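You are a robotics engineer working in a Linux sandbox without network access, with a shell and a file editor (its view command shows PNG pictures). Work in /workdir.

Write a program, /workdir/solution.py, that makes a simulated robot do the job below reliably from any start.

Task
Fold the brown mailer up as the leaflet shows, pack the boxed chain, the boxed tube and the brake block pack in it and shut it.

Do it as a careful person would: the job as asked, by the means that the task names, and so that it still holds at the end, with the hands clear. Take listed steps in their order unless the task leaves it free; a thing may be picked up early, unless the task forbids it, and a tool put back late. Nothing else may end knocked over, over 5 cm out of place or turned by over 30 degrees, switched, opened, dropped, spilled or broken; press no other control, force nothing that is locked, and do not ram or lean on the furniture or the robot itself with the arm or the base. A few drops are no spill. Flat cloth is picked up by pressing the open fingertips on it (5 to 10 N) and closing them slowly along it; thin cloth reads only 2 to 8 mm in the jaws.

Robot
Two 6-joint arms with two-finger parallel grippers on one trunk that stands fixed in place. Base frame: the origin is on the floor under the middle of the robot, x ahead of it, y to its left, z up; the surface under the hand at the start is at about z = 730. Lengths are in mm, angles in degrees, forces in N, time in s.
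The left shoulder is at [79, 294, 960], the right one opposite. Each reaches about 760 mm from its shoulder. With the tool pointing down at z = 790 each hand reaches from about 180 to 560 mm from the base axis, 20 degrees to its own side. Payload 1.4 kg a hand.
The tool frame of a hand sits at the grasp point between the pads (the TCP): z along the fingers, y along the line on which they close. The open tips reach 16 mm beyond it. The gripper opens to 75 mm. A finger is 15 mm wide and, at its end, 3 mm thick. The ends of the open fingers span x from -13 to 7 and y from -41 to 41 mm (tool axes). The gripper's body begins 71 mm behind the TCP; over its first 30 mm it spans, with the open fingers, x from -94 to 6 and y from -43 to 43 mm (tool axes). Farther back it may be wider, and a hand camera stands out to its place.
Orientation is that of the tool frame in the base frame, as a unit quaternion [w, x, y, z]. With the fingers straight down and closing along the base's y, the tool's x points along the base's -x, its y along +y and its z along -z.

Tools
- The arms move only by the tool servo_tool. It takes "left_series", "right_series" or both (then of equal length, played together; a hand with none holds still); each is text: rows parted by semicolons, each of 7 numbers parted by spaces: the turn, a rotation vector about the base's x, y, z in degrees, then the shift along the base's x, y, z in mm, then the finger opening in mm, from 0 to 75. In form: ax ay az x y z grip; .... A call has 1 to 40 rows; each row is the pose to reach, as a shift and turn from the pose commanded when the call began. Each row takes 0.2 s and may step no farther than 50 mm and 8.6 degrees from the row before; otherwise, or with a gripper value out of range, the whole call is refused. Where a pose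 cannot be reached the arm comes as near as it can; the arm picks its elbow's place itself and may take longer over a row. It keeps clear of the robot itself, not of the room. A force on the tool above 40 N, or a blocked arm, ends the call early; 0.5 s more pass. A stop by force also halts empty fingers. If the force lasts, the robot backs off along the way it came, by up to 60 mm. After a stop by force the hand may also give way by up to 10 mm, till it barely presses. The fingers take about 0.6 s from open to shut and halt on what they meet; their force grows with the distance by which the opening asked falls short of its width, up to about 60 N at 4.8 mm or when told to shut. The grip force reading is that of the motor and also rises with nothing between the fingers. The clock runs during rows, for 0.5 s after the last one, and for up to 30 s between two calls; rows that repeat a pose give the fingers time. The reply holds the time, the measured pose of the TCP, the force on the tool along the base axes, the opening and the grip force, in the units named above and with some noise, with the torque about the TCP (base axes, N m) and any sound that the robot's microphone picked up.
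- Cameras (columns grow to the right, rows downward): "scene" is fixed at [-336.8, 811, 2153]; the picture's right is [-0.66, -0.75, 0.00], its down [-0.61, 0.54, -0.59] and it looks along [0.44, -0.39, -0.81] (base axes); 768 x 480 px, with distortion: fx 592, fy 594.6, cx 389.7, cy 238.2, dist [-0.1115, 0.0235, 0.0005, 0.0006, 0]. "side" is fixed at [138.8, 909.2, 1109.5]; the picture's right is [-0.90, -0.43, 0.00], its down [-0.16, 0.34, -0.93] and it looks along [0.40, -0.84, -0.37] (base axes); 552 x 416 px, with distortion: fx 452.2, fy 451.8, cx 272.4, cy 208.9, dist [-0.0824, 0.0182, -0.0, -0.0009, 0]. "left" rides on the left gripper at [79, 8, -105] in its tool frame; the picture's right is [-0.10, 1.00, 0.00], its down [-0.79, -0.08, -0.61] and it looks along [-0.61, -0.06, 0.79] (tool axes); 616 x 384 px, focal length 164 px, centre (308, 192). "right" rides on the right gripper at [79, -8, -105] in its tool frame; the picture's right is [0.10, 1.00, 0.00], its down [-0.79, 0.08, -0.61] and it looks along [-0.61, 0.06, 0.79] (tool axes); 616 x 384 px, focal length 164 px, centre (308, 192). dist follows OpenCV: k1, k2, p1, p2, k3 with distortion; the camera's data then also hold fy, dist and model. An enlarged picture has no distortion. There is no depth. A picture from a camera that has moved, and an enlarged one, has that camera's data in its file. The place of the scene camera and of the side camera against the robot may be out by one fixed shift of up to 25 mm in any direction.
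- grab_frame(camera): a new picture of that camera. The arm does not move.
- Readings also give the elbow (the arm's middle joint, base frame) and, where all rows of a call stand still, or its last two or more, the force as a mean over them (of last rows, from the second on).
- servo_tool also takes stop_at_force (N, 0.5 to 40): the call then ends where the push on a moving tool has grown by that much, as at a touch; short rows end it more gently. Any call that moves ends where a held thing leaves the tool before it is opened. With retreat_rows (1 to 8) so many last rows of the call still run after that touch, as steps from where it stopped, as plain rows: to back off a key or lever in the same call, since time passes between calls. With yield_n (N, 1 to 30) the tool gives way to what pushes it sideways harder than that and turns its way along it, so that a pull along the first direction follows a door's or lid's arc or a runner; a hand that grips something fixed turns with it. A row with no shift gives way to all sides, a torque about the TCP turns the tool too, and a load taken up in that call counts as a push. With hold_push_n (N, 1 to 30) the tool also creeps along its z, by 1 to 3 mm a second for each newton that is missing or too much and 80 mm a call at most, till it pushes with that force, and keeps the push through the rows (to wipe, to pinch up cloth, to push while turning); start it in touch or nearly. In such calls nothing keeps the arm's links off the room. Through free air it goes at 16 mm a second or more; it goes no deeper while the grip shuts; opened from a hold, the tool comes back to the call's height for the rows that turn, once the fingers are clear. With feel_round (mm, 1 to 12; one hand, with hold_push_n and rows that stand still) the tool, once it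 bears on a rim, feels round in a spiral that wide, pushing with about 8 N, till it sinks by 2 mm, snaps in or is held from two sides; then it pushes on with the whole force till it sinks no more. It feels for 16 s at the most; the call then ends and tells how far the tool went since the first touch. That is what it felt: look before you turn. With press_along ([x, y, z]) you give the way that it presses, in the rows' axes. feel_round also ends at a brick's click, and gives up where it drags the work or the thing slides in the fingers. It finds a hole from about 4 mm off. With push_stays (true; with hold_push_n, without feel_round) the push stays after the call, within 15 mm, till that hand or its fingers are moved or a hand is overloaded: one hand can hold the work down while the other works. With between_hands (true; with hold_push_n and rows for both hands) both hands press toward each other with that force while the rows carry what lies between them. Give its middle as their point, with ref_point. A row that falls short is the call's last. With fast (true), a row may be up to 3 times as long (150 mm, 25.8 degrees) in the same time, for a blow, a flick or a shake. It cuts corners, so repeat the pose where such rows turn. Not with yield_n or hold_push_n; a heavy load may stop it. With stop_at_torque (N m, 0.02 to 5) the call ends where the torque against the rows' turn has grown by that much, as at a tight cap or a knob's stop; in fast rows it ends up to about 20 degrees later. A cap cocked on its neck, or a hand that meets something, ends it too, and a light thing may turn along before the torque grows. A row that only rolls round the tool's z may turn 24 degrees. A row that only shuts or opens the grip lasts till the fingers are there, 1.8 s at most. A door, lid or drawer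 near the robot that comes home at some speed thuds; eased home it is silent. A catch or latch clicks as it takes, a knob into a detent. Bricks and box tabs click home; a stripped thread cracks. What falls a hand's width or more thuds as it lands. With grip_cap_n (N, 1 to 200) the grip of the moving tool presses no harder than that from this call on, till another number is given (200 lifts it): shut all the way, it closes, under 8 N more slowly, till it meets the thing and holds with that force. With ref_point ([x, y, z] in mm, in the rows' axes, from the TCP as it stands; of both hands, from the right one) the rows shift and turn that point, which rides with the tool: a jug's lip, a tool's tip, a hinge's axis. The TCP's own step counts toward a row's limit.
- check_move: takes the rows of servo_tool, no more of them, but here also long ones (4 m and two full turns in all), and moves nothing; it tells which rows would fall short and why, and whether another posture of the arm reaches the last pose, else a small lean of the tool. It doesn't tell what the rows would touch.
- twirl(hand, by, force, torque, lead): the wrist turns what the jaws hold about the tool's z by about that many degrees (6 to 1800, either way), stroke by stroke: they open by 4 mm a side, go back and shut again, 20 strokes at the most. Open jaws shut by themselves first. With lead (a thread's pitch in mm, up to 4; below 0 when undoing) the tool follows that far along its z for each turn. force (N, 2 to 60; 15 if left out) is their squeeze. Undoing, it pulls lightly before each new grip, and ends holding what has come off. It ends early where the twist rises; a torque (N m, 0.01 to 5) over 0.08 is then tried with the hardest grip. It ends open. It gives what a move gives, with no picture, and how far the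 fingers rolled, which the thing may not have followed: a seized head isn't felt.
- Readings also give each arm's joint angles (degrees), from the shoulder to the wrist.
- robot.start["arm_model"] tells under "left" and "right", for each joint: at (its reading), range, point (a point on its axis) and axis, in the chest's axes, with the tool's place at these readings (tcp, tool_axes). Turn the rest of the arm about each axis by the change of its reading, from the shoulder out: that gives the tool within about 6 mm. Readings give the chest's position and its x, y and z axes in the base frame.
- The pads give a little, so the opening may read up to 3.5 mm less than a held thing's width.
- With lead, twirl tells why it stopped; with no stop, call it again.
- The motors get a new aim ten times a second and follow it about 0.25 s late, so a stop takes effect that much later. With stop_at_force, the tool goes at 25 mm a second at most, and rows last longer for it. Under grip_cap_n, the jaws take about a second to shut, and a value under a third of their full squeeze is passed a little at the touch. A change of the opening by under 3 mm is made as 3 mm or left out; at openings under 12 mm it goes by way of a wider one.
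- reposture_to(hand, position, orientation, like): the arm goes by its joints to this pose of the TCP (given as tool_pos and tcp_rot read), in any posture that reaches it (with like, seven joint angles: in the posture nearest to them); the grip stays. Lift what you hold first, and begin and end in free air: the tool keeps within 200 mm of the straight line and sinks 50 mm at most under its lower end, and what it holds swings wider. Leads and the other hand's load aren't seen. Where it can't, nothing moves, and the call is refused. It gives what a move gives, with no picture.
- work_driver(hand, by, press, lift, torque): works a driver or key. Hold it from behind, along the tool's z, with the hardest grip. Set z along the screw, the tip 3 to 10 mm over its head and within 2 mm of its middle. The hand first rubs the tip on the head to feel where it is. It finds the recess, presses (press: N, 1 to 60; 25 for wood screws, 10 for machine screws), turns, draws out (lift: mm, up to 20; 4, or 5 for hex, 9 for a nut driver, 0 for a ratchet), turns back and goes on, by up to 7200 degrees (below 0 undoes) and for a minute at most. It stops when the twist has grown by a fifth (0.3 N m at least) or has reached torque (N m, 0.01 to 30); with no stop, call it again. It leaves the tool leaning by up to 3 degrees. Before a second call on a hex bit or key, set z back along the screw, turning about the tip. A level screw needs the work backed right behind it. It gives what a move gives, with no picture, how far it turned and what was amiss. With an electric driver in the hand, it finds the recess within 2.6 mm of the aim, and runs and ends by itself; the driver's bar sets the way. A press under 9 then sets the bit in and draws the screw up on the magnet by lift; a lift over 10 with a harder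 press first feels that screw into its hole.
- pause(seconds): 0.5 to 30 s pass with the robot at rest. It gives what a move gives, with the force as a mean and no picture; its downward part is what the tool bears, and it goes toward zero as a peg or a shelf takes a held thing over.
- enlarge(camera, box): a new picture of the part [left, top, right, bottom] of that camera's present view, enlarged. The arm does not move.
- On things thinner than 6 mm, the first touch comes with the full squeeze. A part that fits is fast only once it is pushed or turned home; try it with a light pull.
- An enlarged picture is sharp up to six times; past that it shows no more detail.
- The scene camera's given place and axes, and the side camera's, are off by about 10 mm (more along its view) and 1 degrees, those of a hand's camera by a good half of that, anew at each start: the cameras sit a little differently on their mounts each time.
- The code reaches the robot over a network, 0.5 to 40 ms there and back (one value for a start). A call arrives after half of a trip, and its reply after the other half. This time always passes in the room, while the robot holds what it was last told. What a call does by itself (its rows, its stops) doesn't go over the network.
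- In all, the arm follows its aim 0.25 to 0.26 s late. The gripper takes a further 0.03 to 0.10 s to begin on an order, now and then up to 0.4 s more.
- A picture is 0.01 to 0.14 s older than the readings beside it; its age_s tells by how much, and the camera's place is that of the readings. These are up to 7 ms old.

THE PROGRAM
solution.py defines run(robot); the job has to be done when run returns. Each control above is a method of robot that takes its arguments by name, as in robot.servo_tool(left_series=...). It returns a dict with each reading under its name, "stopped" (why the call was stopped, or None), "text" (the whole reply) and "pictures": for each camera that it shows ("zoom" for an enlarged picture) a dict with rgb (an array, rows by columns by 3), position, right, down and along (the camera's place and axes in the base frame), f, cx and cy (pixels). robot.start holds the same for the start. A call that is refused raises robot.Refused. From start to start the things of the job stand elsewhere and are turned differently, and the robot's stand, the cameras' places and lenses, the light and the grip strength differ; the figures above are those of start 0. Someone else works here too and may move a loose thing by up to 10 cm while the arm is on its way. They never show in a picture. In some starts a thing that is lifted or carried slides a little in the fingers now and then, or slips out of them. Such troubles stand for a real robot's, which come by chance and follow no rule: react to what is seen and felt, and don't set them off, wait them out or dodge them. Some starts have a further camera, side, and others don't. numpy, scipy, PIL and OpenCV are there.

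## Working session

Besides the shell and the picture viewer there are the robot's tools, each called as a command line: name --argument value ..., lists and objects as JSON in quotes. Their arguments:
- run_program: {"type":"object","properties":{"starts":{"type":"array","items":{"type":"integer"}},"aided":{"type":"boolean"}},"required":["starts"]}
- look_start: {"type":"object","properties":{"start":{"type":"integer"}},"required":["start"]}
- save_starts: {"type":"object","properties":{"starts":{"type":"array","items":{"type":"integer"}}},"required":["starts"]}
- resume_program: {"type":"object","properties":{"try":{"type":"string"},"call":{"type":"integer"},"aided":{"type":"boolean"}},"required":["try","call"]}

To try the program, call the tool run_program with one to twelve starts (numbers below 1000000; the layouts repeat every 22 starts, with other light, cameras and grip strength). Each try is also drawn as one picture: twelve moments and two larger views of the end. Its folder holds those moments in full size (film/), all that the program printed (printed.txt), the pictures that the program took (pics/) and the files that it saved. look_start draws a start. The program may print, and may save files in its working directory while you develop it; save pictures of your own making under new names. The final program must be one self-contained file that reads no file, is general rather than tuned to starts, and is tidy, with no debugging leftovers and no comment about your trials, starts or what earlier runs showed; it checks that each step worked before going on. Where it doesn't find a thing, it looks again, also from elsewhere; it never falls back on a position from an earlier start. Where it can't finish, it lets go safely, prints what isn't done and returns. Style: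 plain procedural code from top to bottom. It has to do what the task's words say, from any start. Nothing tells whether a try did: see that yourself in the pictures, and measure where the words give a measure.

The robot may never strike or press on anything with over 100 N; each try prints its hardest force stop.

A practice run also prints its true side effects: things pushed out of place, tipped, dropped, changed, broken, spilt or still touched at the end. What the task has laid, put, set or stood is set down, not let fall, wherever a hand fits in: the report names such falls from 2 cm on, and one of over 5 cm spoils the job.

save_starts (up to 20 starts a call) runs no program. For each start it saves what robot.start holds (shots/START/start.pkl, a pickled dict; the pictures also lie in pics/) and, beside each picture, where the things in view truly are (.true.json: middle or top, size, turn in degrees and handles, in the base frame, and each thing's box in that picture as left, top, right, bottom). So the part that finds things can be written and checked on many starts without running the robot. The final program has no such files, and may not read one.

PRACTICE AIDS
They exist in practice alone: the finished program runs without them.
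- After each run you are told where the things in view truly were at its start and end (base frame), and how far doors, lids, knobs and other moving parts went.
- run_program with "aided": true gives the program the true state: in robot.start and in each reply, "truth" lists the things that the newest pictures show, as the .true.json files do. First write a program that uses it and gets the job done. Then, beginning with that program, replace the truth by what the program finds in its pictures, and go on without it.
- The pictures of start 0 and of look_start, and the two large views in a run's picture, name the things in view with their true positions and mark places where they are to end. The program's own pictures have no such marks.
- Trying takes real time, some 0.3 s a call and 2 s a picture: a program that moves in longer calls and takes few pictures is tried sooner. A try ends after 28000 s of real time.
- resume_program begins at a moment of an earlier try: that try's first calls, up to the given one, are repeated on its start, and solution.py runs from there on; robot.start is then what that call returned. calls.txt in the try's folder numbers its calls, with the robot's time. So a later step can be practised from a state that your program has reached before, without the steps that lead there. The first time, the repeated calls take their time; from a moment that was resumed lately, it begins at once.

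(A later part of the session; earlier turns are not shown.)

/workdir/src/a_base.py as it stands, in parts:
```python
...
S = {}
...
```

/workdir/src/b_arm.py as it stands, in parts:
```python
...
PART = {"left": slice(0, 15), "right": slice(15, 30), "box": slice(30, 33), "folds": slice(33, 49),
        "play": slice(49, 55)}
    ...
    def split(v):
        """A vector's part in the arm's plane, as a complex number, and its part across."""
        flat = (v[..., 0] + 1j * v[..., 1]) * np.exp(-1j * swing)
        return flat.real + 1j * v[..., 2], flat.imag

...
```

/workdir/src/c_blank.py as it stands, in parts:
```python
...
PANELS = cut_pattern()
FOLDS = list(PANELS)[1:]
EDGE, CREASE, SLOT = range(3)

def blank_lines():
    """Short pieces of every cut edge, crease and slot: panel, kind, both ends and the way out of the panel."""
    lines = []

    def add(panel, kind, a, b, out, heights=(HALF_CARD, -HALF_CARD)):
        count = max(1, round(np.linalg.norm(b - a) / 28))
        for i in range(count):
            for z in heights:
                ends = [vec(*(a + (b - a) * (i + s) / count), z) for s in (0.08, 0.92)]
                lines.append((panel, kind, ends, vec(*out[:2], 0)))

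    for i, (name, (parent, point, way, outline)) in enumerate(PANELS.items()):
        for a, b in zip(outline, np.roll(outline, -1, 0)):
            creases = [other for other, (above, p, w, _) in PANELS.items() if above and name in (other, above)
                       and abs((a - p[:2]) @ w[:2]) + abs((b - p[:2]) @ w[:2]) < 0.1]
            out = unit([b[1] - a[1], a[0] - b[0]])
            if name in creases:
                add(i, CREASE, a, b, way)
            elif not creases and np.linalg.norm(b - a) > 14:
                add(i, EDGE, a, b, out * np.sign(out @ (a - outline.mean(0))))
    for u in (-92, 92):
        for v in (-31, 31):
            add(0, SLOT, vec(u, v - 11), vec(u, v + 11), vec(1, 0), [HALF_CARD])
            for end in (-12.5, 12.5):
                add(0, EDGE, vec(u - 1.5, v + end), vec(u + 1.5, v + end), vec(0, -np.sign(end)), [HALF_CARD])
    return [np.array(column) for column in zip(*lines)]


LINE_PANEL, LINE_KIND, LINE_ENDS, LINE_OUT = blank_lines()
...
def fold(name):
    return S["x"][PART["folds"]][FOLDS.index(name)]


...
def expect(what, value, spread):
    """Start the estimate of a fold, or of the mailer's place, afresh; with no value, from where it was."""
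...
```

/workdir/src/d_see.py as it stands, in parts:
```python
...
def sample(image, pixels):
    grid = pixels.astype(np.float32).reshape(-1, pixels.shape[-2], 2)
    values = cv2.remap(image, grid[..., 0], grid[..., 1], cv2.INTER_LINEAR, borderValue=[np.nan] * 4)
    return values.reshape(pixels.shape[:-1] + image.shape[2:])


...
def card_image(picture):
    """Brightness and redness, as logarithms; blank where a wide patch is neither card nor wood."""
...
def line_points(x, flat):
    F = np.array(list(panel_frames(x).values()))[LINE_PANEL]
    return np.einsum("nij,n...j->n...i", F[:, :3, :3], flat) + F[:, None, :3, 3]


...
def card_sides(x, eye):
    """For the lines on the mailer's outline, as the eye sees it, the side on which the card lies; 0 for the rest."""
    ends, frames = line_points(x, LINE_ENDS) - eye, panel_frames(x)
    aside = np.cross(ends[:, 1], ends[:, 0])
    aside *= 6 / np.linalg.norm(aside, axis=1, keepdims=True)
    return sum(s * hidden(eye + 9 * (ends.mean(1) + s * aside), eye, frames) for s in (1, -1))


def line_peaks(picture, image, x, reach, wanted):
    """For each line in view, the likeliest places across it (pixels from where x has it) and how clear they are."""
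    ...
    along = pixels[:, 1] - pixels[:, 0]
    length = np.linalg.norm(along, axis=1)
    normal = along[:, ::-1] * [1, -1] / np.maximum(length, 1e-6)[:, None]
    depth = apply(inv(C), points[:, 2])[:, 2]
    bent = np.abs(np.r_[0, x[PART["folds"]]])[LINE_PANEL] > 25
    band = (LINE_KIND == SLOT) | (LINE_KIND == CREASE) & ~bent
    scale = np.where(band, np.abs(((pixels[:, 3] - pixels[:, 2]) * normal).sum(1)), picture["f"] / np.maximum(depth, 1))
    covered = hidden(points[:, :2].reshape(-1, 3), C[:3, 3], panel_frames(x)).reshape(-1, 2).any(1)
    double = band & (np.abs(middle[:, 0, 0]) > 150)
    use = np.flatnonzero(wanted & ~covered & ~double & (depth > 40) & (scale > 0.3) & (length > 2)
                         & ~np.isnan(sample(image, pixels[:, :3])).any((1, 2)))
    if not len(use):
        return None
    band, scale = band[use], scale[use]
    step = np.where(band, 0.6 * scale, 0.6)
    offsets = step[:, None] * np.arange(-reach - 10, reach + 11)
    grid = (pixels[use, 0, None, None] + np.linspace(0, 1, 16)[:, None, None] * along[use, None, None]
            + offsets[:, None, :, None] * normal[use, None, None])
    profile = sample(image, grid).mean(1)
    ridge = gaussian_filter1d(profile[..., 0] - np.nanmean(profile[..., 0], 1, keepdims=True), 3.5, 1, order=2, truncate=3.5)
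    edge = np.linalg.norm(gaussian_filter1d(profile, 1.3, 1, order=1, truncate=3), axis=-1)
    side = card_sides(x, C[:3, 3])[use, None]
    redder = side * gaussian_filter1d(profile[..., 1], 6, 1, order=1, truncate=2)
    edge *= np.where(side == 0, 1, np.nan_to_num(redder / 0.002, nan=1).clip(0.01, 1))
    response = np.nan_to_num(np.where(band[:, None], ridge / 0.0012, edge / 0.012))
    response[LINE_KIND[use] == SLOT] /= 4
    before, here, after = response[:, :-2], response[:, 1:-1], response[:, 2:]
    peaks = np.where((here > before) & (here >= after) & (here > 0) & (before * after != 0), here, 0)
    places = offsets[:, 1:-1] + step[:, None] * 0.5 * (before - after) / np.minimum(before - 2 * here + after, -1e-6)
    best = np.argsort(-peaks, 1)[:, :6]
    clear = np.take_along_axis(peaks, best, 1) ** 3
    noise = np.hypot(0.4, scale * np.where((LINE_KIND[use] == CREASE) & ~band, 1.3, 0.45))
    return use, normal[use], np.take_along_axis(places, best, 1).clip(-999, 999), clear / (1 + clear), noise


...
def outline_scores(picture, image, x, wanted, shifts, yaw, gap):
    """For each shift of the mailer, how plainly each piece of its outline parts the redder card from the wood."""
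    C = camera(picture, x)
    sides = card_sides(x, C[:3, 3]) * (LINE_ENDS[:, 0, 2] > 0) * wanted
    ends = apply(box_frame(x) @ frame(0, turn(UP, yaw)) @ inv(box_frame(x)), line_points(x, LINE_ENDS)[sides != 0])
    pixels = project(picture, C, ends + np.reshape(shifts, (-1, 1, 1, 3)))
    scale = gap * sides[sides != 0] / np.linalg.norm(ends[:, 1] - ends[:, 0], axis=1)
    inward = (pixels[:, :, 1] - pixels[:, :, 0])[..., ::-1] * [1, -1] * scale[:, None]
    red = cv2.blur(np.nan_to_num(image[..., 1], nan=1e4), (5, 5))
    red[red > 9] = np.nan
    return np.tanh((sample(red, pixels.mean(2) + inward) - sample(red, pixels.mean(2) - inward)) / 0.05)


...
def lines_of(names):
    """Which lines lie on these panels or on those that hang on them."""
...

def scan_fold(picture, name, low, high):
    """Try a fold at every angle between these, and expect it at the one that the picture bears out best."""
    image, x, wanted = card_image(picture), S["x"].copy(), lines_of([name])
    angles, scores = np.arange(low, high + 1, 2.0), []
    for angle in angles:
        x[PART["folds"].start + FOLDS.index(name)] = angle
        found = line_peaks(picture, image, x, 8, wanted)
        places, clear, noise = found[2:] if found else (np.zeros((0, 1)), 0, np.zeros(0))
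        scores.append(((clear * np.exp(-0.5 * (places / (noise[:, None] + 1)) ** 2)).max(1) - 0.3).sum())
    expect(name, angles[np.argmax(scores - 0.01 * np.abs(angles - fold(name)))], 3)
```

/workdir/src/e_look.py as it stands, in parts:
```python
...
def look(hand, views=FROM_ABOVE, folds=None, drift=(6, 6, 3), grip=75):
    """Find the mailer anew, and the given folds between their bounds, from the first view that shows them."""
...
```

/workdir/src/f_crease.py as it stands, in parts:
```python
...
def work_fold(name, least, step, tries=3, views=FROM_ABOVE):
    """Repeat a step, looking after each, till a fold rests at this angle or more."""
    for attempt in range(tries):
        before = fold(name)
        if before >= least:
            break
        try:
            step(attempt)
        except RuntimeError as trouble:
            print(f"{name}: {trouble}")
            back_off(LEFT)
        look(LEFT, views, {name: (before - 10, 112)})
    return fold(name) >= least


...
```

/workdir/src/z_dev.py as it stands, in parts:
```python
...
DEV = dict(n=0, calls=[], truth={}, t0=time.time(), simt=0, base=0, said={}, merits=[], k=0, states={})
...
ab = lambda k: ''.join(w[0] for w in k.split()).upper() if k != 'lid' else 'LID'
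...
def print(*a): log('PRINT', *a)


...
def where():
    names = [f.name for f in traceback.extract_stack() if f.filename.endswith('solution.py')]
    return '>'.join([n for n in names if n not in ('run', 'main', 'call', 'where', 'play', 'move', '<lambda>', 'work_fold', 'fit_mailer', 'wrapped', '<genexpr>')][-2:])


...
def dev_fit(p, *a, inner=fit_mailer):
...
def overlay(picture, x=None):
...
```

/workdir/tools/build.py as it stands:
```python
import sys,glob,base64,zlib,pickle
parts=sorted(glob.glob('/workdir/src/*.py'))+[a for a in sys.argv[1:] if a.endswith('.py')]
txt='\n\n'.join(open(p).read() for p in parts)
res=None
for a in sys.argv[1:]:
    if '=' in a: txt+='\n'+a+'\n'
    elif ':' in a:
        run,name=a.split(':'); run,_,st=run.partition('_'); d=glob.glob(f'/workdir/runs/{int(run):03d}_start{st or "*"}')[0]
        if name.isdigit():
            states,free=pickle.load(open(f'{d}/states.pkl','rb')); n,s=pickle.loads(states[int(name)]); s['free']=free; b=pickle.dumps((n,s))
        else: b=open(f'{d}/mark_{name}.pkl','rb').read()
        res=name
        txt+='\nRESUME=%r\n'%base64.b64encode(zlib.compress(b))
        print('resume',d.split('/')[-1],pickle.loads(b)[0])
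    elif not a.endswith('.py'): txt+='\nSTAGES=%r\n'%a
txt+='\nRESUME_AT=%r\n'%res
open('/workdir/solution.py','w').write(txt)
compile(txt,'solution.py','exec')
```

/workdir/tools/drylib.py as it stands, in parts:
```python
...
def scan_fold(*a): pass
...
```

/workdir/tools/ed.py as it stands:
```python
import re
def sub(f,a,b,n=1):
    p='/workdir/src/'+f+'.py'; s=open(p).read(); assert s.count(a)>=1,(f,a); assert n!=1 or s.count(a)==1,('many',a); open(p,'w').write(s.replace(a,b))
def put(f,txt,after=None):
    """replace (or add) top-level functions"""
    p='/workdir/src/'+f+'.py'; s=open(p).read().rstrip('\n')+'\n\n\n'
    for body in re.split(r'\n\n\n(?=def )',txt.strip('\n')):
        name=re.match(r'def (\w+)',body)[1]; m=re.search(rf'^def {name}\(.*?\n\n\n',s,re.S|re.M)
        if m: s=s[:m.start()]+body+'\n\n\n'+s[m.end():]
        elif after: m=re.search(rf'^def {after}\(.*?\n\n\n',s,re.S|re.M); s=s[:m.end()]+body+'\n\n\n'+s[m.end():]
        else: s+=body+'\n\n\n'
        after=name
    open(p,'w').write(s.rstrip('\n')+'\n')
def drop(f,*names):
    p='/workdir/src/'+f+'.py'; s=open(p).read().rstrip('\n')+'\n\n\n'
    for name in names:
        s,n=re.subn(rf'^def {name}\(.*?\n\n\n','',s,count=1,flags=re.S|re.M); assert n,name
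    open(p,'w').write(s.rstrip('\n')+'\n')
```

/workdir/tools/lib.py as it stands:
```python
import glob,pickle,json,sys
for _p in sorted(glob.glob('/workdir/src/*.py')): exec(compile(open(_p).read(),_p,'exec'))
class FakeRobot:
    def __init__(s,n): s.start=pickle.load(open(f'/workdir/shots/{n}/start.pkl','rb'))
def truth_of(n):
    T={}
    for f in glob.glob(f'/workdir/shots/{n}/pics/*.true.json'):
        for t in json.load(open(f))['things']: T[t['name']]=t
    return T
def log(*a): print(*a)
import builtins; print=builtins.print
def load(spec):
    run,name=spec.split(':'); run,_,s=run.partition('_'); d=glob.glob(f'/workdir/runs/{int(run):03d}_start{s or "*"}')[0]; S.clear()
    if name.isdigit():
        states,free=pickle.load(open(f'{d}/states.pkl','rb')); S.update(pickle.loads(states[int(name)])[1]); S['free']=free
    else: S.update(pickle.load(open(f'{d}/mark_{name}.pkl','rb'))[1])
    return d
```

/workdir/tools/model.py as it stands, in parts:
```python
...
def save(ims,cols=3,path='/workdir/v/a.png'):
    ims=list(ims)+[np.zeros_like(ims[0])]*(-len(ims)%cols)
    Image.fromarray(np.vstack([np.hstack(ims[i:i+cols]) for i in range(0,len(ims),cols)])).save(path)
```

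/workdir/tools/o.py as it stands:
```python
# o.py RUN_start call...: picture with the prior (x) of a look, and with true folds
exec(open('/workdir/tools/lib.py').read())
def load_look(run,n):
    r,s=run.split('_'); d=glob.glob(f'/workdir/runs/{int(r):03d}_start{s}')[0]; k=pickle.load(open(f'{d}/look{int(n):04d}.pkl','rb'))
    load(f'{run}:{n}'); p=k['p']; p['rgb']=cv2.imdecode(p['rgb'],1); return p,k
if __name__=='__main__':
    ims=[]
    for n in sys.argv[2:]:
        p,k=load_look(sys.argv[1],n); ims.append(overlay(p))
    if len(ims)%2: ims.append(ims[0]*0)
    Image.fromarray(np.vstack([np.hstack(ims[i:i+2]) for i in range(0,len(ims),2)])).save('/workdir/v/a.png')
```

View /workdir/v/a.png

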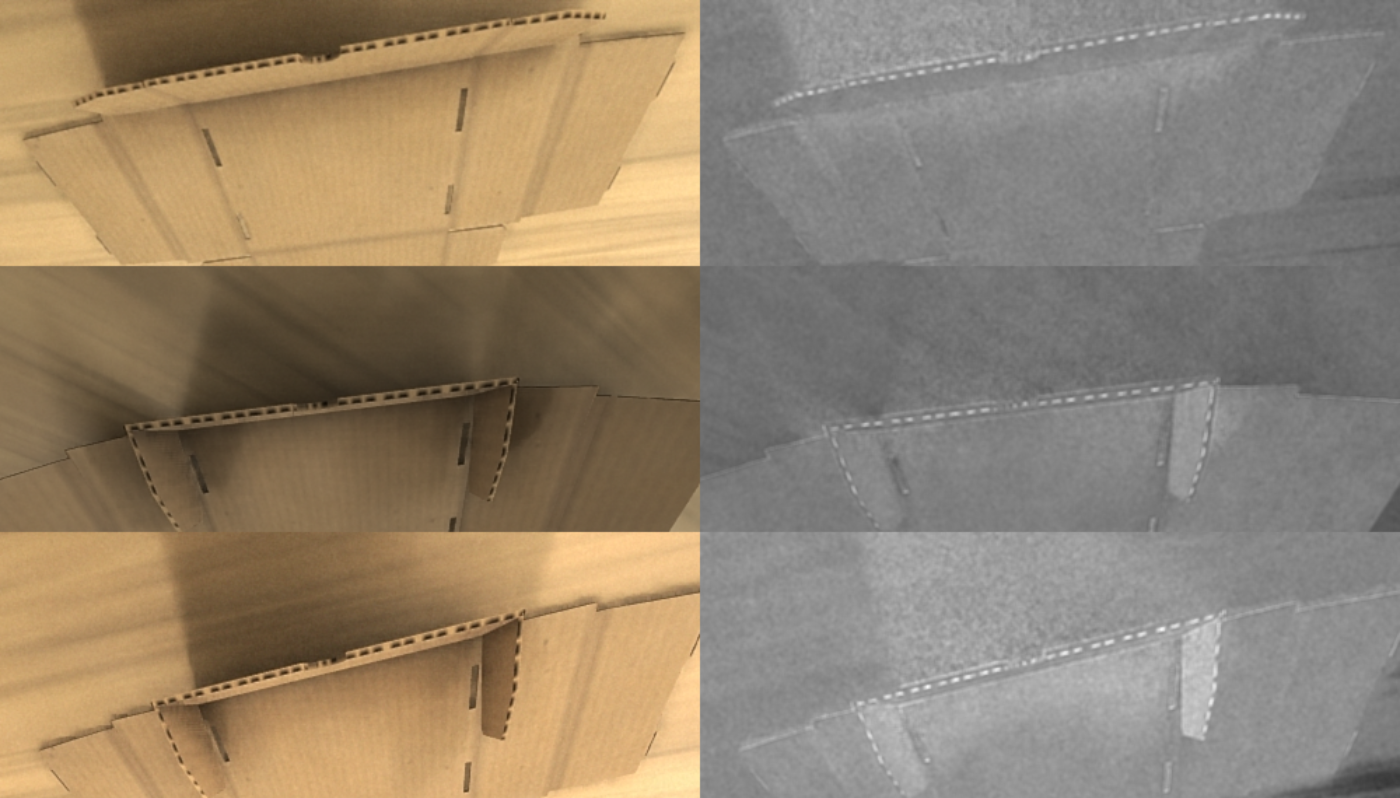

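```bash
cd /workdir && nproc && cat > tools/ev.py <<'EOF'
# ev.py GLOB...: redo saved looks (not calibration) offline, list misfits
__name__='x'
import os; os.environ['OMP_NUM_THREADS']=os.environ['OPENBLAS_NUM_THREADS']='1'
exec(open('/workdir/tools/o.py').read())
__name__='__main__'
import multiprocessing as mp
cv2.setNumThreads(1)
fit0=dev_fit.__kwdefaults__['inner']
def one(f):
    m=re.search(r'(\d+)_start(\d+)/look(\d+)',f); run=f'{int(m[1])}_{m[2]}'; n=int(m[3])
    try: p,k=load_look(run,n)
    except KeyError: return None
    if 'args' not in k: return None
    S.update(x=k['x'].copy(),doubt=k['doubt'].copy()); a=k['args']; T=k['truth']; folds=[]
    if a and a[0] is not True:
        lp=pickle.load(open('/workdir/old/line_panel_%d.pkl'%len(a[0]),'rb')); off={list(PANELS)[i] for i in lp[~a[0]]}
        folds=[x for x in off if PANELS[x][0] not in off]; a=(~lines_of(folds),)
    for x in FOLDS:
        if x not in folds and x in T and abs(T[x]['now']-fold(x))>5 and T[x]['call']>=k['call']-1: expect(x,T[x]['now'],1.5)
    DEV['merits'].clear(); ok=fit0(p,*a)
    if ok and folds:
        for x in folds: scan_fold(p,x,max(T[x]['now']-50,-10),112)
        ok=fit0(p)
    errs={x:fold(x)-T[x]['now'] for x in FOLDS if x in T and T[x]['call']>=k['call']-1}
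    return run,n,ok,float(DEV['merits'][-1].split(':')[1]),[errs.get(x,0) for x in folds],{ab(x):(round(fold(x)),round(T[x]['now'])) for x,e in errs.items() if abs(e)>4.5},list(DEV['merits'])
pickle.dump(LINE_PANEL,open('/workdir/old/line_panel_%d.pkl'%len(LINE_PANEL),'wb'))
files=[f for g in sys.argv[1:] for f in sorted(glob.glob(f'/workdir/runs/{g}/look*.pkl')) if int(f[-8:-4])>46]
with mp.get_context('fork').Pool(os.cpu_count()) as P: res=[r for r in P.map(one,files,4) if r]
for r in res:
    if not r[2] or r[5]: print(r[0],r[1],'ok' if r[2] else 'FAILED',r[5],*r[6])
e=np.abs([x for r in res if r[2] for x in r[4]])
print(len(res),'looks; failed',sum(not r[2] for r in res),'fold err mean %.2f p90 %.2f'%(e.mean(),np.percentile(e,90)),'merit p10 %.2f med %.2f'%tuple(np.percentile([r[3] for r in res],[10,50])))
EOF
time python3 tools/ev.py '083_*' '085_*' 2>&1 | tail -30
```

```text
2
83_0 207 ok {'RWT': (6, 1)} 90/118:0.28
83_0 217 ok {'RWT': (5, 1)} 53/79:0.18
83_18 119 ok {'FW': (26, 33)} 63/82:0.23 90/118:0.23
83_8 272 ok {'RIW': (5, 1)} 80/110:0.24
85_18 73 ok {'FW': (21, 28)} 80/98:0.27 101/126:0.27
85_2 75 ok {'FW': (77, 67)} 75/95:0.29 104/148:0.11 104/148:0.11
85_2 101 FAILED {} 96/134:-0.01 42/133:-0.16
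85_2 133 ok {'FW': (79, 72)} 69/93:0.14 70/93:0.25 83/134:0.07 90/132:-0.11
85_2 147 FAILED {} 110/168:-0.02 110/168:-0.02
85_3 56 ok {'FW': (-5, 0)} 79/99:0.30 91/113:0.31
85_3 65 ok {'FW': (-5, 0)} 79/100:0.30 90/114:0.30
85_3 78 ok {'FW': (-4, 0)} 81/101:0.31 93/115:0.32
85_8 294 ok {'RIW': (6, 1)} 61/81:0.25
162 looks; failed 2 fold err mean 1.59 p90 3.67 merit p10 0.17 med 0.30
real	2m43.263s
user	3m33.092s
sys	0m2.059s
```

```bash
cd /workdir && cat > /tmp/e2.py <<'EOF'
exec(open('/workdir/tools/ed.py').read())
sub('c_blank','EDGE, CREASE, SLOT = range(3)','EDGE, FLUTES, CREASE, SLOT = range(4)')
sub('c_blank','"""Short pieces of every cut edge, crease and slot:','"""Short pieces of every cut edge, row of flutes, crease and slot:')
sub('c_blank','''                add(i, EDGE, a, b, out * np.sign(out @ (a - outline.mean(0))))
''','''                out *= np.sign(out @ (a - outline.mean(0)))
                add(i, EDGE, a, b, out)
                add(i, FLUTES, a, b, out, (0.2, -0.2) if abs(out[1]) > 0.75 else ())
''')
sub('d_see','''    double = band & (np.abs(middle[:, 0, 0]) > 150)
    use = np.flatnonzero(wanted & ~covered & ~double & (depth > 40)''','''    sight = C[:3, 3] - points[:, 2]
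    face = ((points[:, 3] - points[:, 2]) * sight).sum(1) / np.linalg.norm(sight, axis=1)
    unclear = band & (np.abs(middle[:, 0, 0]) > 150) | (LINE_KIND == FLUTES) & ((face * scale < 0.9) | (length < 18))
    use = np.flatnonzero(wanted & ~covered & ~unclear & (depth > 40)''')
sub('d_see','''    profile = sample(image, grid).mean(1)
''','''    strips = sample(image, grid)
    profile = strips.mean(1)
    stripes = gaussian_filter1d(np.median(np.abs(strips[:, 2:] - strips[:, :-2])[..., 0], 1), 2, 1, truncate=2.5)
''')
sub('d_see','''    response = np.nan_to_num(np.where(band[:, None], ridge / 0.0012, edge / 0.012))
    response[LINE_KIND[use] == SLOT] /= 4
''','''    kind = LINE_KIND[use, None]
    response = np.nan_to_num(np.select([kind == FLUTES, kind == SLOT, band[:, None]],
                                       [stripes / 0.1, ridge / 0.0048, ridge / 0.0012], edge / 0.012))
''')
sub('d_see','(LINE_ENDS[:, 0, 2] > 0)','(LINE_ENDS[:, 0, 2] > 1)')
put('d_see','''
def scan_fold(picture, name, low, high):
    """Try a fold at every angle between these, and expect it at the one that the picture bears out best."""
    image, x, wanted = card_image(picture), S["x"].copy(), lines_of([name])

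    def score(angle):
        x[PART["folds"].start + FOLDS.index(name)] = angle
        found = line_peaks(picture, image, x, 8, wanted)
        if found is None:
            return 0
        use, _, places, clear, noise = found
        matched = (clear * np.exp(-0.5 * (places / (noise[:, None] + 1)) ** 2)).max(1)
        return (matched - 0.3) @ np.where(LINE_KIND[use] == FLUTES, 2, 1)

    expect(name, max(np.arange(low, high + 1, 2.0), key=lambda angle: score(angle) - 0.01 * abs(angle - fold(name))), 3)
''')
sub('f_crease','{name: (before - 10, 112)}','{name: (max(before - 20, -1), 112)}')
EOF
python3 /tmp/e2.py; time python3 tools/ev.py '083_*' '085_*' 2>&1 | tail -30
```

```text
83_0 98 FAILED {} 75/95:0.30 100/145:-0.07 100/145:-0.07
83_0 210 ok {'RWT': (5, 1)} 111/144:0.24
83_0 217 ok {'RWT': (6, 1)} 65/97:0.18
83_18 119 ok {'FW': (26, 33)} 63/82:0.23 90/118:0.23
83_3 154 FAILED {} 72/98:0.24 97/151:-0.18 96/150:-0.18
83_8 272 ok {'RIW': (6, 1)} 89/129:0.21
85_18 73 ok {'FW': (21, 28)} 80/98:0.27 101/126:0.27
85_2 101 FAILED {} 109/151:-0.07 36/152:-0.23
85_2 133 FAILED {} 69/93:0.14 69/93:0.25 102/147:-0.09 102/147:-0.09
85_2 145 FAILED {} 104/148:-0.15 104/148:-0.15
85_2 147 FAILED {} 116/165:-0.03 116/165:-0.03
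85_3 56 ok {'FW': (-5, 0)} 79/99:0.30 91/113:0.31
85_3 65 ok {'FW': (-5, 0)} 79/100:0.30 90/114:0.30
85_3 78 ok {'FW': (-4, 0)} 81/101:0.31 93/115:0.32
85_8 149 ok {'FW': (84, 77)} 77/91:0.21 113/145:-0.06 95/170:0.09
85_8 164 FAILED {} 78/92:0.30 105/145:-0.20 105/145:-0.20
85_8 294 ok {'RIW': (6, 1)} 72/100:0.23
162 looks; failed 7 fold err mean 1.43 p90 3.26 merit p10 0.11 med 0.28
real	3m1.289s
user	4m9.493s
sys	0m2.380s
```

```bash
cd /workdir && cat > /tmp/e3.py <<'EOF'
exec(open('/workdir/tools/ed.py').read())
sub('d_see','''    red = cv2.blur(np.nan_to_num(image[..., 1], nan=1e4), (5, 5))
    red[red > 9] = np.nan
    return np.tanh((sample(red, pixels.mean(2) + inward) - sample(red, pixels.mean(2) - inward)) / 0.05)
''','''    smooth = cv2.blur(np.nan_to_num(image, nan=1e4), (5, 5))
    smooth[smooth > 9] = np.nan
    lighter, redder = np.moveaxis(sample(smooth, pixels.mean(2) + inward) - sample(smooth, pixels.mean(2) - inward), -1, 0)
    return np.where((lighter > 0.12) & (redder < 0.04), np.nan, np.tanh(redder / 0.05))  # wood in shade is as red as card
''')
sub('d_see','''    redder = side * gaussian_filter1d(profile[..., 1], 6, 1, order=1, truncate=2)
    edge *= np.where(side == 0, 1,''','''    lighter, redder = side * np.moveaxis(gaussian_filter1d(profile, 6, 1, order=1, truncate=2), -1, 0)
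    edge *= np.where((side == 0) | (lighter > 0.015), 1,''')
EOF
python3 /tmp/e3.py; time python3 tools/ev.py '083_*' '085_*' 2>&1 | tail -30
```

```text
83_0 207 ok {'RWT': (5, 1)} 103/136:0.28
83_0 210 ok {'RWT': (5, 1)} 113/144:0.31
83_18 119 ok {'FW': (26, 33)} 63/82:0.23 90/118:0.23
83_3 154 FAILED {} 72/98:0.25 99/151:-0.01 100/151:0.01
83_8 272 ok {'RIW': (6, 1)} 89/129:0.21
85_18 73 ok {'FW': (21, 28)} 80/98:0.27 101/126:0.28
85_3 56 ok {'FW': (-5, 0)} 80/99:0.31 92/113:0.32
85_3 65 ok {'FW': (-5, 0)} 79/100:0.30 92/114:0.31
85_3 78 ok {'FW': (-4, 0)} 81/101:0.30 93/115:0.32
85_3 104 ok {'FW': (78, 14)} 82/100:0.33 113/165:0.12 111/164:0.12
85_3 112 ok {'FW': (9, 14)} 84/107:0.30 97/121:0.31
85_8 212 ok {'ROW': (38, 32)} 103/130:0.31 108/147:0.25
85_8 294 ok {'RIW': (6, 1)} 73/100:0.23
162 looks; failed 1 fold err mean 1.97 p90 3.64 merit p10 0.21 med 0.29
real	2m53.101s
user	3m44.256s
sys	0m2.348s
```

```bash
cd /workdir && cat > tools/o2.py <<'EOF'
# o2.py RUN_start:call ... overlay with true folds
__name__='x'
exec(open('/workdir/tools/o.py').read())
ims=[]
for a in sys.argv[1:]:
    p,k=load_look(*a.split(':')); T=k['truth']
    for x in FOLDS:
        if x in T: expect(x,T[x]['now'],1)
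    ims.append(overlay(p))
if len(ims)%2: ims.append(ims[0]*0)
Image.fromarray(np.vstack([np.hstack(ims[i:i+2]) for i in range(0,len(ims),2)])).save('/workdir/v/a.png')
EOF
python3 tools/o2.py 83_3:154 85_3:104 83_18:119 85_8:212
```

```text
(no output)
```

View /workdir/v/a.png

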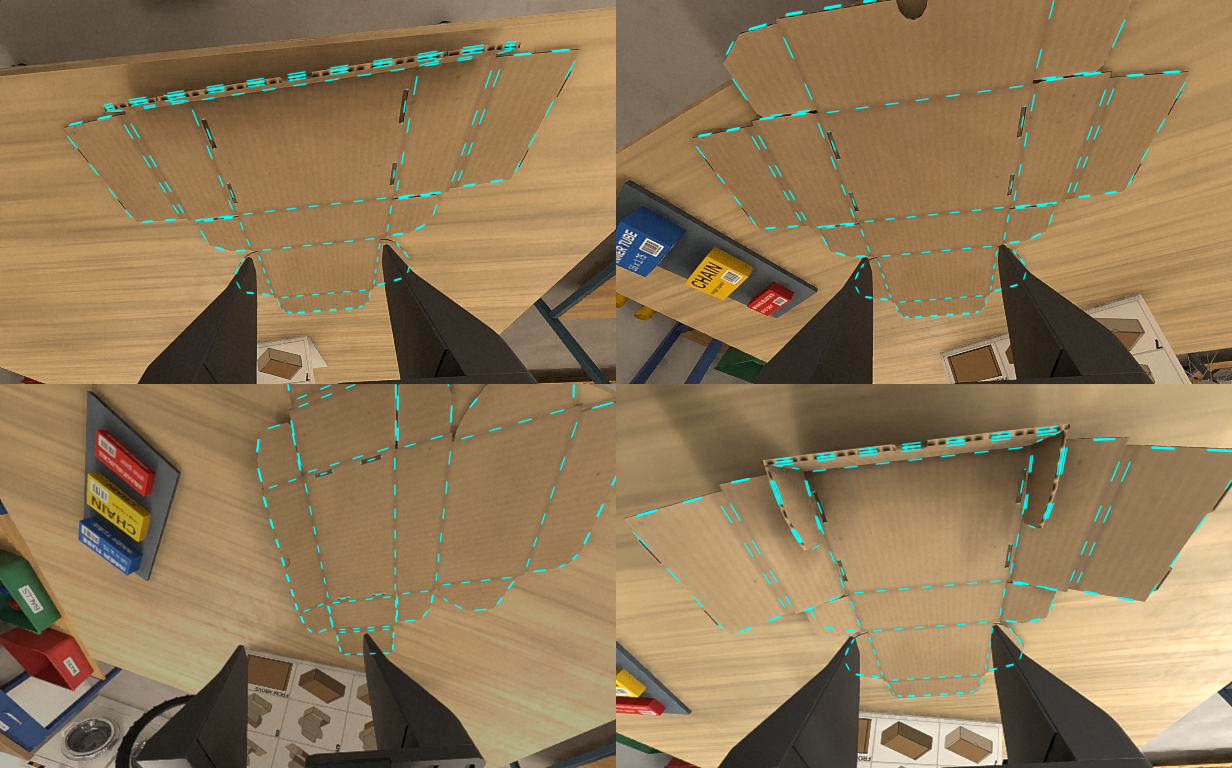

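```bash
cd /workdir && cat > /tmp/e4.py <<'EOF'
exec(open('/workdir/tools/ed.py').read())
sub('d_see','return (matched - 0.3) @ np.where(LINE_KIND[use] == FLUTES, 2, 1)','return np.where(LINE_KIND[use] == FLUTES, 2 * matched - 1, matched - 0.3).sum()')
sub('d_see','''    sides = card_sides(x, C[:3, 3]) * (LINE_ENDS[:, 0, 2] > 1) * wanted
''','''    rims = (line_points(x, LINE_ENDS + LINE_OUT[:, None]) - line_points(x, LINE_ENDS))[:, 0, 2] * (LINE_KIND == EDGE) > 0.7
    sides = card_sides(x, C[:3, 3]) * (LINE_ENDS[:, 0, 2] > 1) * (wanted & ~rims)
''')
EOF
python3 /tmp/e4.py; python3 tools/build.py survey,crease_front,crease_sides,to_work_place,stand_walls,join_walls,pack,crease_lid,shut_lid; (python3 tools/ev.py '083_*' '085_*' > /tmp/ev.txt 2>&1 &)
```

```text
(no output)
```

run_program --starts '[0,2,3,18]' --aided true

```text
start 0: the program ran to its end; ended at 351 s after 193 calls; force stops 0; side effects: none; picture: runs/086_start0/film.png
truly, at the start (base frame, mm): brown mailer middle [407.0, 270.0, 731.0], turned -61.0 degrees; boxed chain middle [454.0, -181.0, 749.0], turned -156.0 degrees; brown mailer inside top [410.0, 272.0, 733.0], turned -61.0 degrees; boxed tube middle [486.0, -257.0, 755.0], turned -159.0 degrees; brake block pack middle [424.0, -111.0, 748.0], turned -157.0 degrees; brown mailer front wall middle [329.0, 226.0, 731.0], turned to 0.0 degrees (shut 90.0, open 0.0); brown mailer right front ear middle [389.0, 121.0, 731.0], turned to -0.0 degrees (shut 90.0, open 0.0); bicycle spares board middle [455.0, -183.0, 734.0], turned -157.0 degrees; brown mailer right outer wall middle [470.0, 157.0, 731.0], turned to -0.0 degrees (shut 90.0, open 0.0); brown mailer left front ear middle [271.0, 333.0, 731.0],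 turned to -0.0 degrees (shut 90.0, open 0.0); brown mailer right wall top middle [486.0, 127.0, 731.0], turned to 0.0 degrees (shut 90.0, open 0.0); brown mailer back wall middle [485.0, 313.0, 731.0], turned to -0.0 degrees (shut 90.0, open 0.0); brown mailer right inner wall middle [502.0, 98.0, 731.0], turned to 0.0 degrees (shut 90.0, open 0.0); brown mailer left outer wall middle [344.0, 382.0, 731.0], turned to -0.0 degrees (shut 90.0, open 0.0); brown mailer right back ear middle [543.0, 207.0, 731.0], turned to 0.0 degrees (shut 90.0, open 0.0); brown mailer left wall top middle [328.0, 412.0, 731.0], turned to 0.0 degrees (shut 90.0, open 0.0)
truly, at the end (base frame, mm): brown mailer middle [393.0, 263.0, 732.0], turned -60.0 degrees; boxed chain middle [454.0, -181.0, 749.0], turned -156.0 degrees; brown mailer inside top [396.0, 265.0, 733.0], turned -60.0 degrees; boxed tube middle [486.0, -257.0, 755.0], turned -159.0 degrees; brake block pack middle [424.0, -111.0, 748.0], turned -157.0 degrees; brown mailer front wall middle [316.0, 218.0, 732.0], turned to -0.0 degrees (shut 90.0, open 0.0); brown mailer back wall middle [470.0, 309.0, 732.0], turned to 0.0 degrees (shut 90.0, open 0.0); brown mailer left outer wall middle [327.0, 375.0, 732.0], turned to 0.0 degrees (shut 90.0, open 0.0); brown mailer right outer wall middle [458.0, 152.0, 732.0], turned to 0.0 degrees (shut 90.0, open 0.0); brown mailer left front ear middle [255.0, 323.0, 732.0], turned to 0.0 degrees (shut 90.0, open 0.0); brown mailer right front ear middle [378.0, 114.0, 732.0], turned to 0.1 degrees (shut 90.0, open 0.0); brown mailer left back ear middle [407.0, 412.0, 732.0], turned to 0.0 degrees (shut 90.0, open 0.0); brown mailer right back ear middle [530.0, 203.0, 732.0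], turned to 0.0 degrees (shut 90.0, open 0.0); brown mailer left wall top middle [310.0, 404.0, 732.0], turned to -0.0 degrees (shut 90.0, open 0.0); brown mailer right wall top middle [475.0, 123.0, 732.0], turned to 0.0 degrees (shut 90.0, open 0.0); brown mailer lid middle [546.0, 353.0, 732.0], turned to 0.0 degrees (shut 90.0, open 0.0)
truly, parts that move: brown mailer front wall turns from 90 (shut) to 0 (open) degrees: 0 at the start, 0 to 0.1 on the way, -0 at the end; brown mailer right front ear turns from 90 (shut) to 0 (open) degrees: -0 at the start, -0 to 0.1 on the way, 0.1 at the end; brown mailer right outer wall turns from 90 (shut) to 0 (open) degrees: -0 at the start, -0 to 0.1 on the way, 0 at the end; brown mailer left front ear turns from 90 (shut) to 0 (open) degrees: -0 at the start, -0 to -0 on the way, 0 at the end; brown mailer right wall top turns from 90 (shut) to 0 (open) degrees: 0 at the start, 0 to 0 on the way, 0 at the end; brown mailer back wall turns from 90 (shut) to 0 (open) degrees: -0 at the start, -0 to -0 on the way, 0 at the end; brown mailer right inner wall turns from 90 (shut) to 0 (open) degrees: 0 at the start, 0 to 0 on the way, 0 at the end; brown mailer left outer wall turns from 90 (shut) to 0 (open) degrees: -0 at the start, -0 to -0 on the way, 0 at the end

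start 2: the program ran to its end; ended at 518 s after 235 calls; force stops 0; side effects: spares mailer right back ear is still touched; picture: runs/086_start2/film.png
truly, at the start (base frame, mm): brown mailer middle [410.0, 222.0, 731.0], turned -29.0 degrees; boxed chain middle [522.0, -113.0, 749.0], turned -67.0 degrees; brown mailer inside top [412.0, 226.0, 733.0], turned -29.0 degrees; boxed tube middle [598.0, -81.0, 755.0], turned -70.0 degrees; brake block pack middle [452.0, -142.0, 748.0], turned -67.0 degrees; brown mailer left front ear middle [261.0, 202.0, 731.0], turned to -0.0 degrees (shut 90.0, open 0.0); brown mailer front wall middle [367.0, 144.0, 731.0], turned to 0.0 degrees (shut 90.0, open 0.0); brown mailer left outer wall middle [297.0, 284.0, 731.0], turned to -0.0 degrees (shut 90.0, open 0.0); brown mailer left wall top middle [267.0, 300.0, 731.0], turned to 0.0 degrees (shut 90.0, open 0.0); brown mailer left inner wall middle [238.0, 316.0, 731.0], turned to 0.0 degrees (shut 90.0, open 0.0); brown mailer left back ear middle [346.0, 357.0, 731.0], turned to 0.0 degrees (shut 90.0, open 0.0); brown mailer back wall middle [453.0, 301.0, 731.0], turned to -0.0 degrees (shut 90.0, open 0.0); brown mailer right front ear middle [474.0, 87.0, 731.0], turned to -0.0 degrees (shut 90.0, open 0.0); brown mailer right outer wall middle [523.0, 160.0, 731.0], turned to -0.0 degrees (shut 90.0, open 0.0); brown mailer right back ear middle [559.0, 242.0, 731.0], turned to 0.0 degrees (shut 90.0, open 0.0); brown mailer right wall top middle [553.0, 144.0, 731.0], turned to 0.0 degrees (shut 90.0, open 0.0)
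truly, at the end (base frame, mm): brown mailer middle [385.0, 172.0, 732.0], turned -56.0 degrees; boxed chain middle [522.0, -113.0, 749.0], turned -67.0 degrees; brown mailer inside top [388.0, 174.0, 734.0], turned -56.0 degrees; boxed tube middle [598.0, -81.0, 755.0], turned -70.0 degrees; brake block pack middle [452.0, -142.0, 748.0], turned -67.0 degrees; brown mailer right back ear middle [473.0, 118.0, 769.0], turned to 90.2 degrees (shut 90.0, open 0.0); brown mailer left front ear middle [298.0, 228.0, 766.0], turned to 88.6 degrees (shut 90.0, open 0.0); brown mailer right outer wall middle [454.0, 69.0, 748.0], turned to 31.7 degrees (shut 90.0, open 0.0); brown mailer right front ear middle [405.0, 70.0, 766.0], turned to 88.9 degrees (shut 90.0, open 0.0); brown mailer right wall top middle [470.0, 45.0, 766.0], turned to 1.0 degrees (shut 90.0, open 0.0); brown mailer left outer wall middle [314.0, 275.0, 748.0], turned to 31.6 degrees (shut 90.0, open 0.0); brown mailer left wall top middle [298.0, 298.0, 766.0], turned to 1.1 degrees (shut 90.0, open 0.0); brown mailer left back ear middle [367.0, 274.0, 769.0], turned to 90.8 degrees (shut 90.0, open 0.0); brown mailer left inner wall middle [282.0, 321.0, 785.0], turned to 1.2 degrees (shut 90.0, open 0.0); brown mailer right inner wall middle [486.0, 22.0, 785.0], turned to 0.9 degrees (shut 90.0, open 0.0); brown mailer right lid wing middle [524.0, 134.0, 847.0], turned to 1.3 degrees (shut 90.0, open 0.0)
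truly, parts that move: brown mailer left front ear turns from 90 (shut) to 0 (open) degrees: -0 at the start, -0 to 149.6 on the way, 88.6 at the end; brown mailer front wall turns from 90 (shut) to 0 (open) degrees: 0 at the start, 0 to 131.1 on the way, 77.9 at the end; brown mailer left outer wall turns from 90 (shut) to 0 (open) degrees: -0 at the start, -0 to 62.4 on the way, 31.6 at the end; brown mailer left wall top turns from 90 (shut) to 0 (open) degrees: 0 at the start, 0 to 2 on the way, 1.1 at the end; brown mailer left inner wall turns from 90 (shut) to 0 (open) degrees: 0 at the start, 0 to 1.7 on the way, 1.2 at the end; brown mailer left back ear turns from 90 (shut) to 0 (open) degrees: 0 at the start, 0 to 155.4 on the way, 90.8 at the end; brown mailer back wall turns from 90 (shut) to 0 (open) degrees: -0 at the start, -0.2 to 72.4 on the way, 72.4 at the end; brown mailer right front ear turns from 90 (shut) to 0 (open) degrees: -0 at the start, -0.2 to 150 on the way, 88.9 at the end

start 3: the program ran to its end; ended at 1579 s after 723 calls; force stops 0; side effects: none; picture: runs/086_start3/film.png
truly, at the start (base frame, mm): brown mailer middle [404.0, -5.0, 731.0], turned -103.0 degrees; boxed chain middle [444.0, -348.0, 749.0], turned 108.0 degrees; brown mailer inside top [408.0, -6.0, 733.0], turned -103.0 degrees; boxed tube middle [366.0, -371.0, 755.0], turned 105.0 degrees; brake block pack middle [517.0, -326.0, 748.0], turned 107.0 degrees; brown mailer front wall middle [317.0, 15.0, 731.0], turned to 0.0 degrees (shut 90.0, open 0.0); brown mailer right front ear middle [290.0, -103.0, 731.0], turned to -0.0 degrees (shut 90.0, open 0.0); bicycle spares board middle [443.0, -348.0, 734.0], turned 107.0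 degrees; brown mailer right inner wall middle [359.0, -196.0, 731.0], turned to 0.0 degrees (shut 90.0, open 0.0); brown mailer left front ear middle [346.0, 133.0, 731.0], turned to -0.0 degrees (shut 90.0, open 0.0); brown mailer right outer wall middle [374.0, -131.0, 731.0], turned to -0.0 degrees (shut 90.0, open 0.0); brown mailer right wall top middle [366.0, -164.0, 731.0], turned to 0.0 degrees (shut 90.0, open 0.0); brown mailer left outer wall middle [434.0, 120.0, 731.0], turned to -0.0 degrees (shut 90.0, open 0.0); brown mailer back wall middle [491.0, -26.0, 731.0], turned to -0.0 degrees (shut 90.0, open 0.0); brown mailer left wall top middle [441.0, 153.0, 731.0], turned to 0.0 degrees (shut 90.0, open 0.0); brown mailer right back ear middle [462.0, -144.0, 731.0], turned to 0.0 degrees (shut 90.0, open 0.0)
truly, at the end (base frame, mm): brown mailer middle [506.0, 111.0, 731.0], turned -113.0 degrees; boxed chain middle [513.0, 109.0, 743.0], turned 159.0 degrees; brown mailer inside top [510.0, 109.0, 733.0], turned -113.0 degrees; boxed tube middle [488.0, 60.0, 749.0], turned 158.0 degrees; brake block pack middle [539.0, 162.0, 742.0], turned 157.0 degrees; brown mailer tuck flap middle [467.0, 127.0, 889.0], turned to -6.6 degrees (shut 90.0, open 0.0); brown mailer front wall middle [452.0, 133.0, 762.0], turned to 90.6 degrees (shut 90.0, open 0.0); brown mailer lid middle [522.0, 104.0, 831.0], turned to 49.1 degrees (shut 90.0, open 0.0); brown mailer right front ear middle [439.0, 36.0, 760.0], turned to 89.5 degrees (shut 90.0, open 0.0); brown mailer right wall top middle [469.0, 23.0, 792.0], turned to 94.8 degrees (shut 90.0, open 0.0); brown mailer right lid wing middle [482.0, 2.0, 835.0], turned to -12.2 degrees (shut 90.0, open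 0.0); brown mailer right inner wall middle [471.0, 26.0, 762.0], turned to 84.5 degrees (shut 90.0, open 0.0); brown mailer right outer wall middle [468.0, 20.0, 762.0], turned to 89.6 degrees (shut 90.0, open 0.0); brown mailer left lid wing middle [542.0, 191.0, 815.0], turned to 87.9 degrees (shut 90.0, open 0.0); brown mailer right back ear middle [500.0, 10.0, 761.0], turned to 89.5 degrees (shut 90.0, open 0.0); brown mailer left front ear middle [514.0, 211.0, 760.0], turned to 89.5 degrees (shut 90.0, open 0.0)
truly, parts that move: brown mailer front wall turns from 90 (shut) to 0 (open) degrees: 0 at the start, 0 to 129.9 on the way, 90.6 at the end; brown mailer right front ear turns from 90 (shut) to 0 (open) degrees: -0 at the start, -0.1 to 148.7 on the way, 89.5 at the end; brown mailer right inner wall turns from 90 (shut) to 0 (open) degrees: 0 at the start, 0 to 99.7 on the way, 84.5 at the end; brown mailer left front ear turns from 90 (shut) to 0 (open) degrees: -0 at the start, -0.4 to 149.4 on the way, 89.5 at the end; brown mailer right outer wall turns from 90 (shut) to 0 (open) degrees: -0 at the start, -0 to 90.4 on the way, 89.6 at the end; brown mailer right wall top turns from 90 (shut) to 0 (open) degrees: 0 at the start, 0 to 99.7 on the way, 94.8 at the end; brown mailer left outer wall turns from 90 (shut) to 0 (open) degrees: -0 at the start, -0 to 90.4 on the way, 89.6 at the end; brown mailer back wall turns from 90 (shut) to 0 (open) degrees: -0 at the start, -0.1 to 91.3 on the way, 89.9 at the end

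start 18: the program ran to its end; ended at 630 s after 275 calls; force stops 0; side effects: spares mailer right back ear is still touched; picture: runs/086_start18/film.png
truly, at the start (base frame, mm): brown mailer middle [405.0, 272.0, 731.0], turned 28.0 degrees; boxed chain middle [469.0, -96.0, 749.0], turned -114.0 degrees; brown mailer inside top [403.0, 275.0, 733.0], turned 28.0 degrees; boxed tube middle [543.0, -130.0, 755.0], turned -117.0 degrees; brake block pack middle [399.0, -65.0, 748.0], turned -115.0 degrees; brown mailer left outer wall middle [291.0, 211.0, 731.0], turned to -0.0 degrees (shut 90.0, open 0.0); brown mailer left wall top middle [262.0, 195.0, 731.0], turned to 0.0 degrees (shut 90.0, open 0.0); brown mailer left back ear middle [257.0, 292.0, 731.0], turned to 0.0 degrees (shut 90.0, open 0.0); brown mailer left front ear middle [340.0, 137.0, 731.0], turned to -0.0 degrees (shut 90.0, open 0.0); brown mailer left inner wall middle [232.0, 179.0, 731.0], turned to 0.0 degrees (shut 90.0, open 0.0); brown mailer front wall middle [447.0, 193.0, 731.0], turned to 0.0 degrees (shut 90.0, open 0.0); brown mailer back wall middle [363.0, 351.0, 731.0], turned to -0.0 degrees (shut 90.0, open 0.0); brown mailer left lid wing middle [224.0, 377.0, 731.0], turned to 0.0 degrees (shut 90.0, open 0.0); brown mailer lid middle [321.0, 428.0, 731.0], turned to -0.0 degrees (shut 90.0, open 0.0); brown mailer right outer wall middle [519.0, 333.0, 731.0], turned to -0.0 degrees (shut 90.0, open 0.0); brown mailer right back ear middle [470.0, 407.0, 731.0], turned to 0.0 degrees (shut 90.0, open 0.0)
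truly, at the end (base frame, mm): brown mailer middle [381.0, 183.0, 732.0], turned -55.0 degrees; boxed chain middle [469.0, -96.0, 749.0], turned -114.0 degrees; brown mailer inside top [385.0, 185.0, 733.0], turned -55.0 degrees; boxed tube middle [543.0, -130.0, 755.0], turned -117.0 degrees; brake block pack middle [399.0, -65.0, 748.0], turned -115.0 degrees; brown mailer right back ear middle [470.0, 130.0, 768.0], turned to 90.2 degrees (shut 90.0, open 0.0); brown mailer right outer wall middle [453.0, 81.0, 748.0], turned to 31.3 degrees (shut 90.0, open 0.0); brown mailer left front ear middle [294.0, 239.0, 766.0], turned to 88.4 degrees (shut 90.0, open 0.0); brown mailer right front ear middle [404.0, 82.0, 766.0], turned to 88.7 degrees (shut 90.0, open 0.0); brown mailer right wall top middle [469.0, 57.0, 765.0], turned to 1.0 degrees (shut 90.0, open 0.0); brown mailer left outer wall middle [310.0, 285.0, 748.0], turned to 31.1 degrees (shut 90.0, open 0.0); brown mailer left wall top middle [293.0, 309.0, 765.0], turned to 1.0 degrees (shut 90.0, open 0.0); brown mailer left back ear middle [362.0, 285.0, 768.0], turned to 91.4 degrees (shut 90.0, open 0.0); brown mailer left inner wall middle [277.0, 332.0, 783.0], turned to 1.1 degrees (shut 90.0, open 0.0); brown mailer right inner wall middle [485.0, 34.0, 784.0], turned to 1.1 degrees (shut 90.0, open 0.0); brown mailer right lid wing middle [520.0, 146.0, 847.0], turned to 1.3 degrees (shut 90.0, open 0.0)
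truly, parts that move: brown mailer left outer wall turns from 90 (shut) to 0 (open) degrees: -0 at the start, -0 to 62.1 on the way, 31.1 at the end; brown mailer left wall top turns from 90 (shut) to 0 (open) degrees: 0 at the start, 0 to 2 on the way, 1 at the end; brown mailer left back ear turns from 90 (shut) to 0 (open) degrees: 0 at the start, 0 to 153.4 on the way, 91.4 at the end; brown mailer left front ear turns from 90 (shut) to 0 (open) degrees: -0 at the start, -0 to 149.2 on the way, 88.4 at the end; brown mailer left inner wall turns from 90 (shut) to 0 (open) degrees: 0 at the start, 0 to 1.7 on the way, 1.1 at the end; brown mailer front wall turns from 90 (shut) to 0 (open) degrees: 0 at the start, 0 to 131.1 on the way, 77.9 at the end; brown mailer back wall turns from 90 (shut) to 0 (open) degrees: -0 at the start, -0.1 to 73.1 on the way, 73.1 at the end; brown mailer left lid wing turns from 90 (shut) to 0 (open) degrees: 0 at the start, 0 to 1.3 on the way, 1.2 at the end
```

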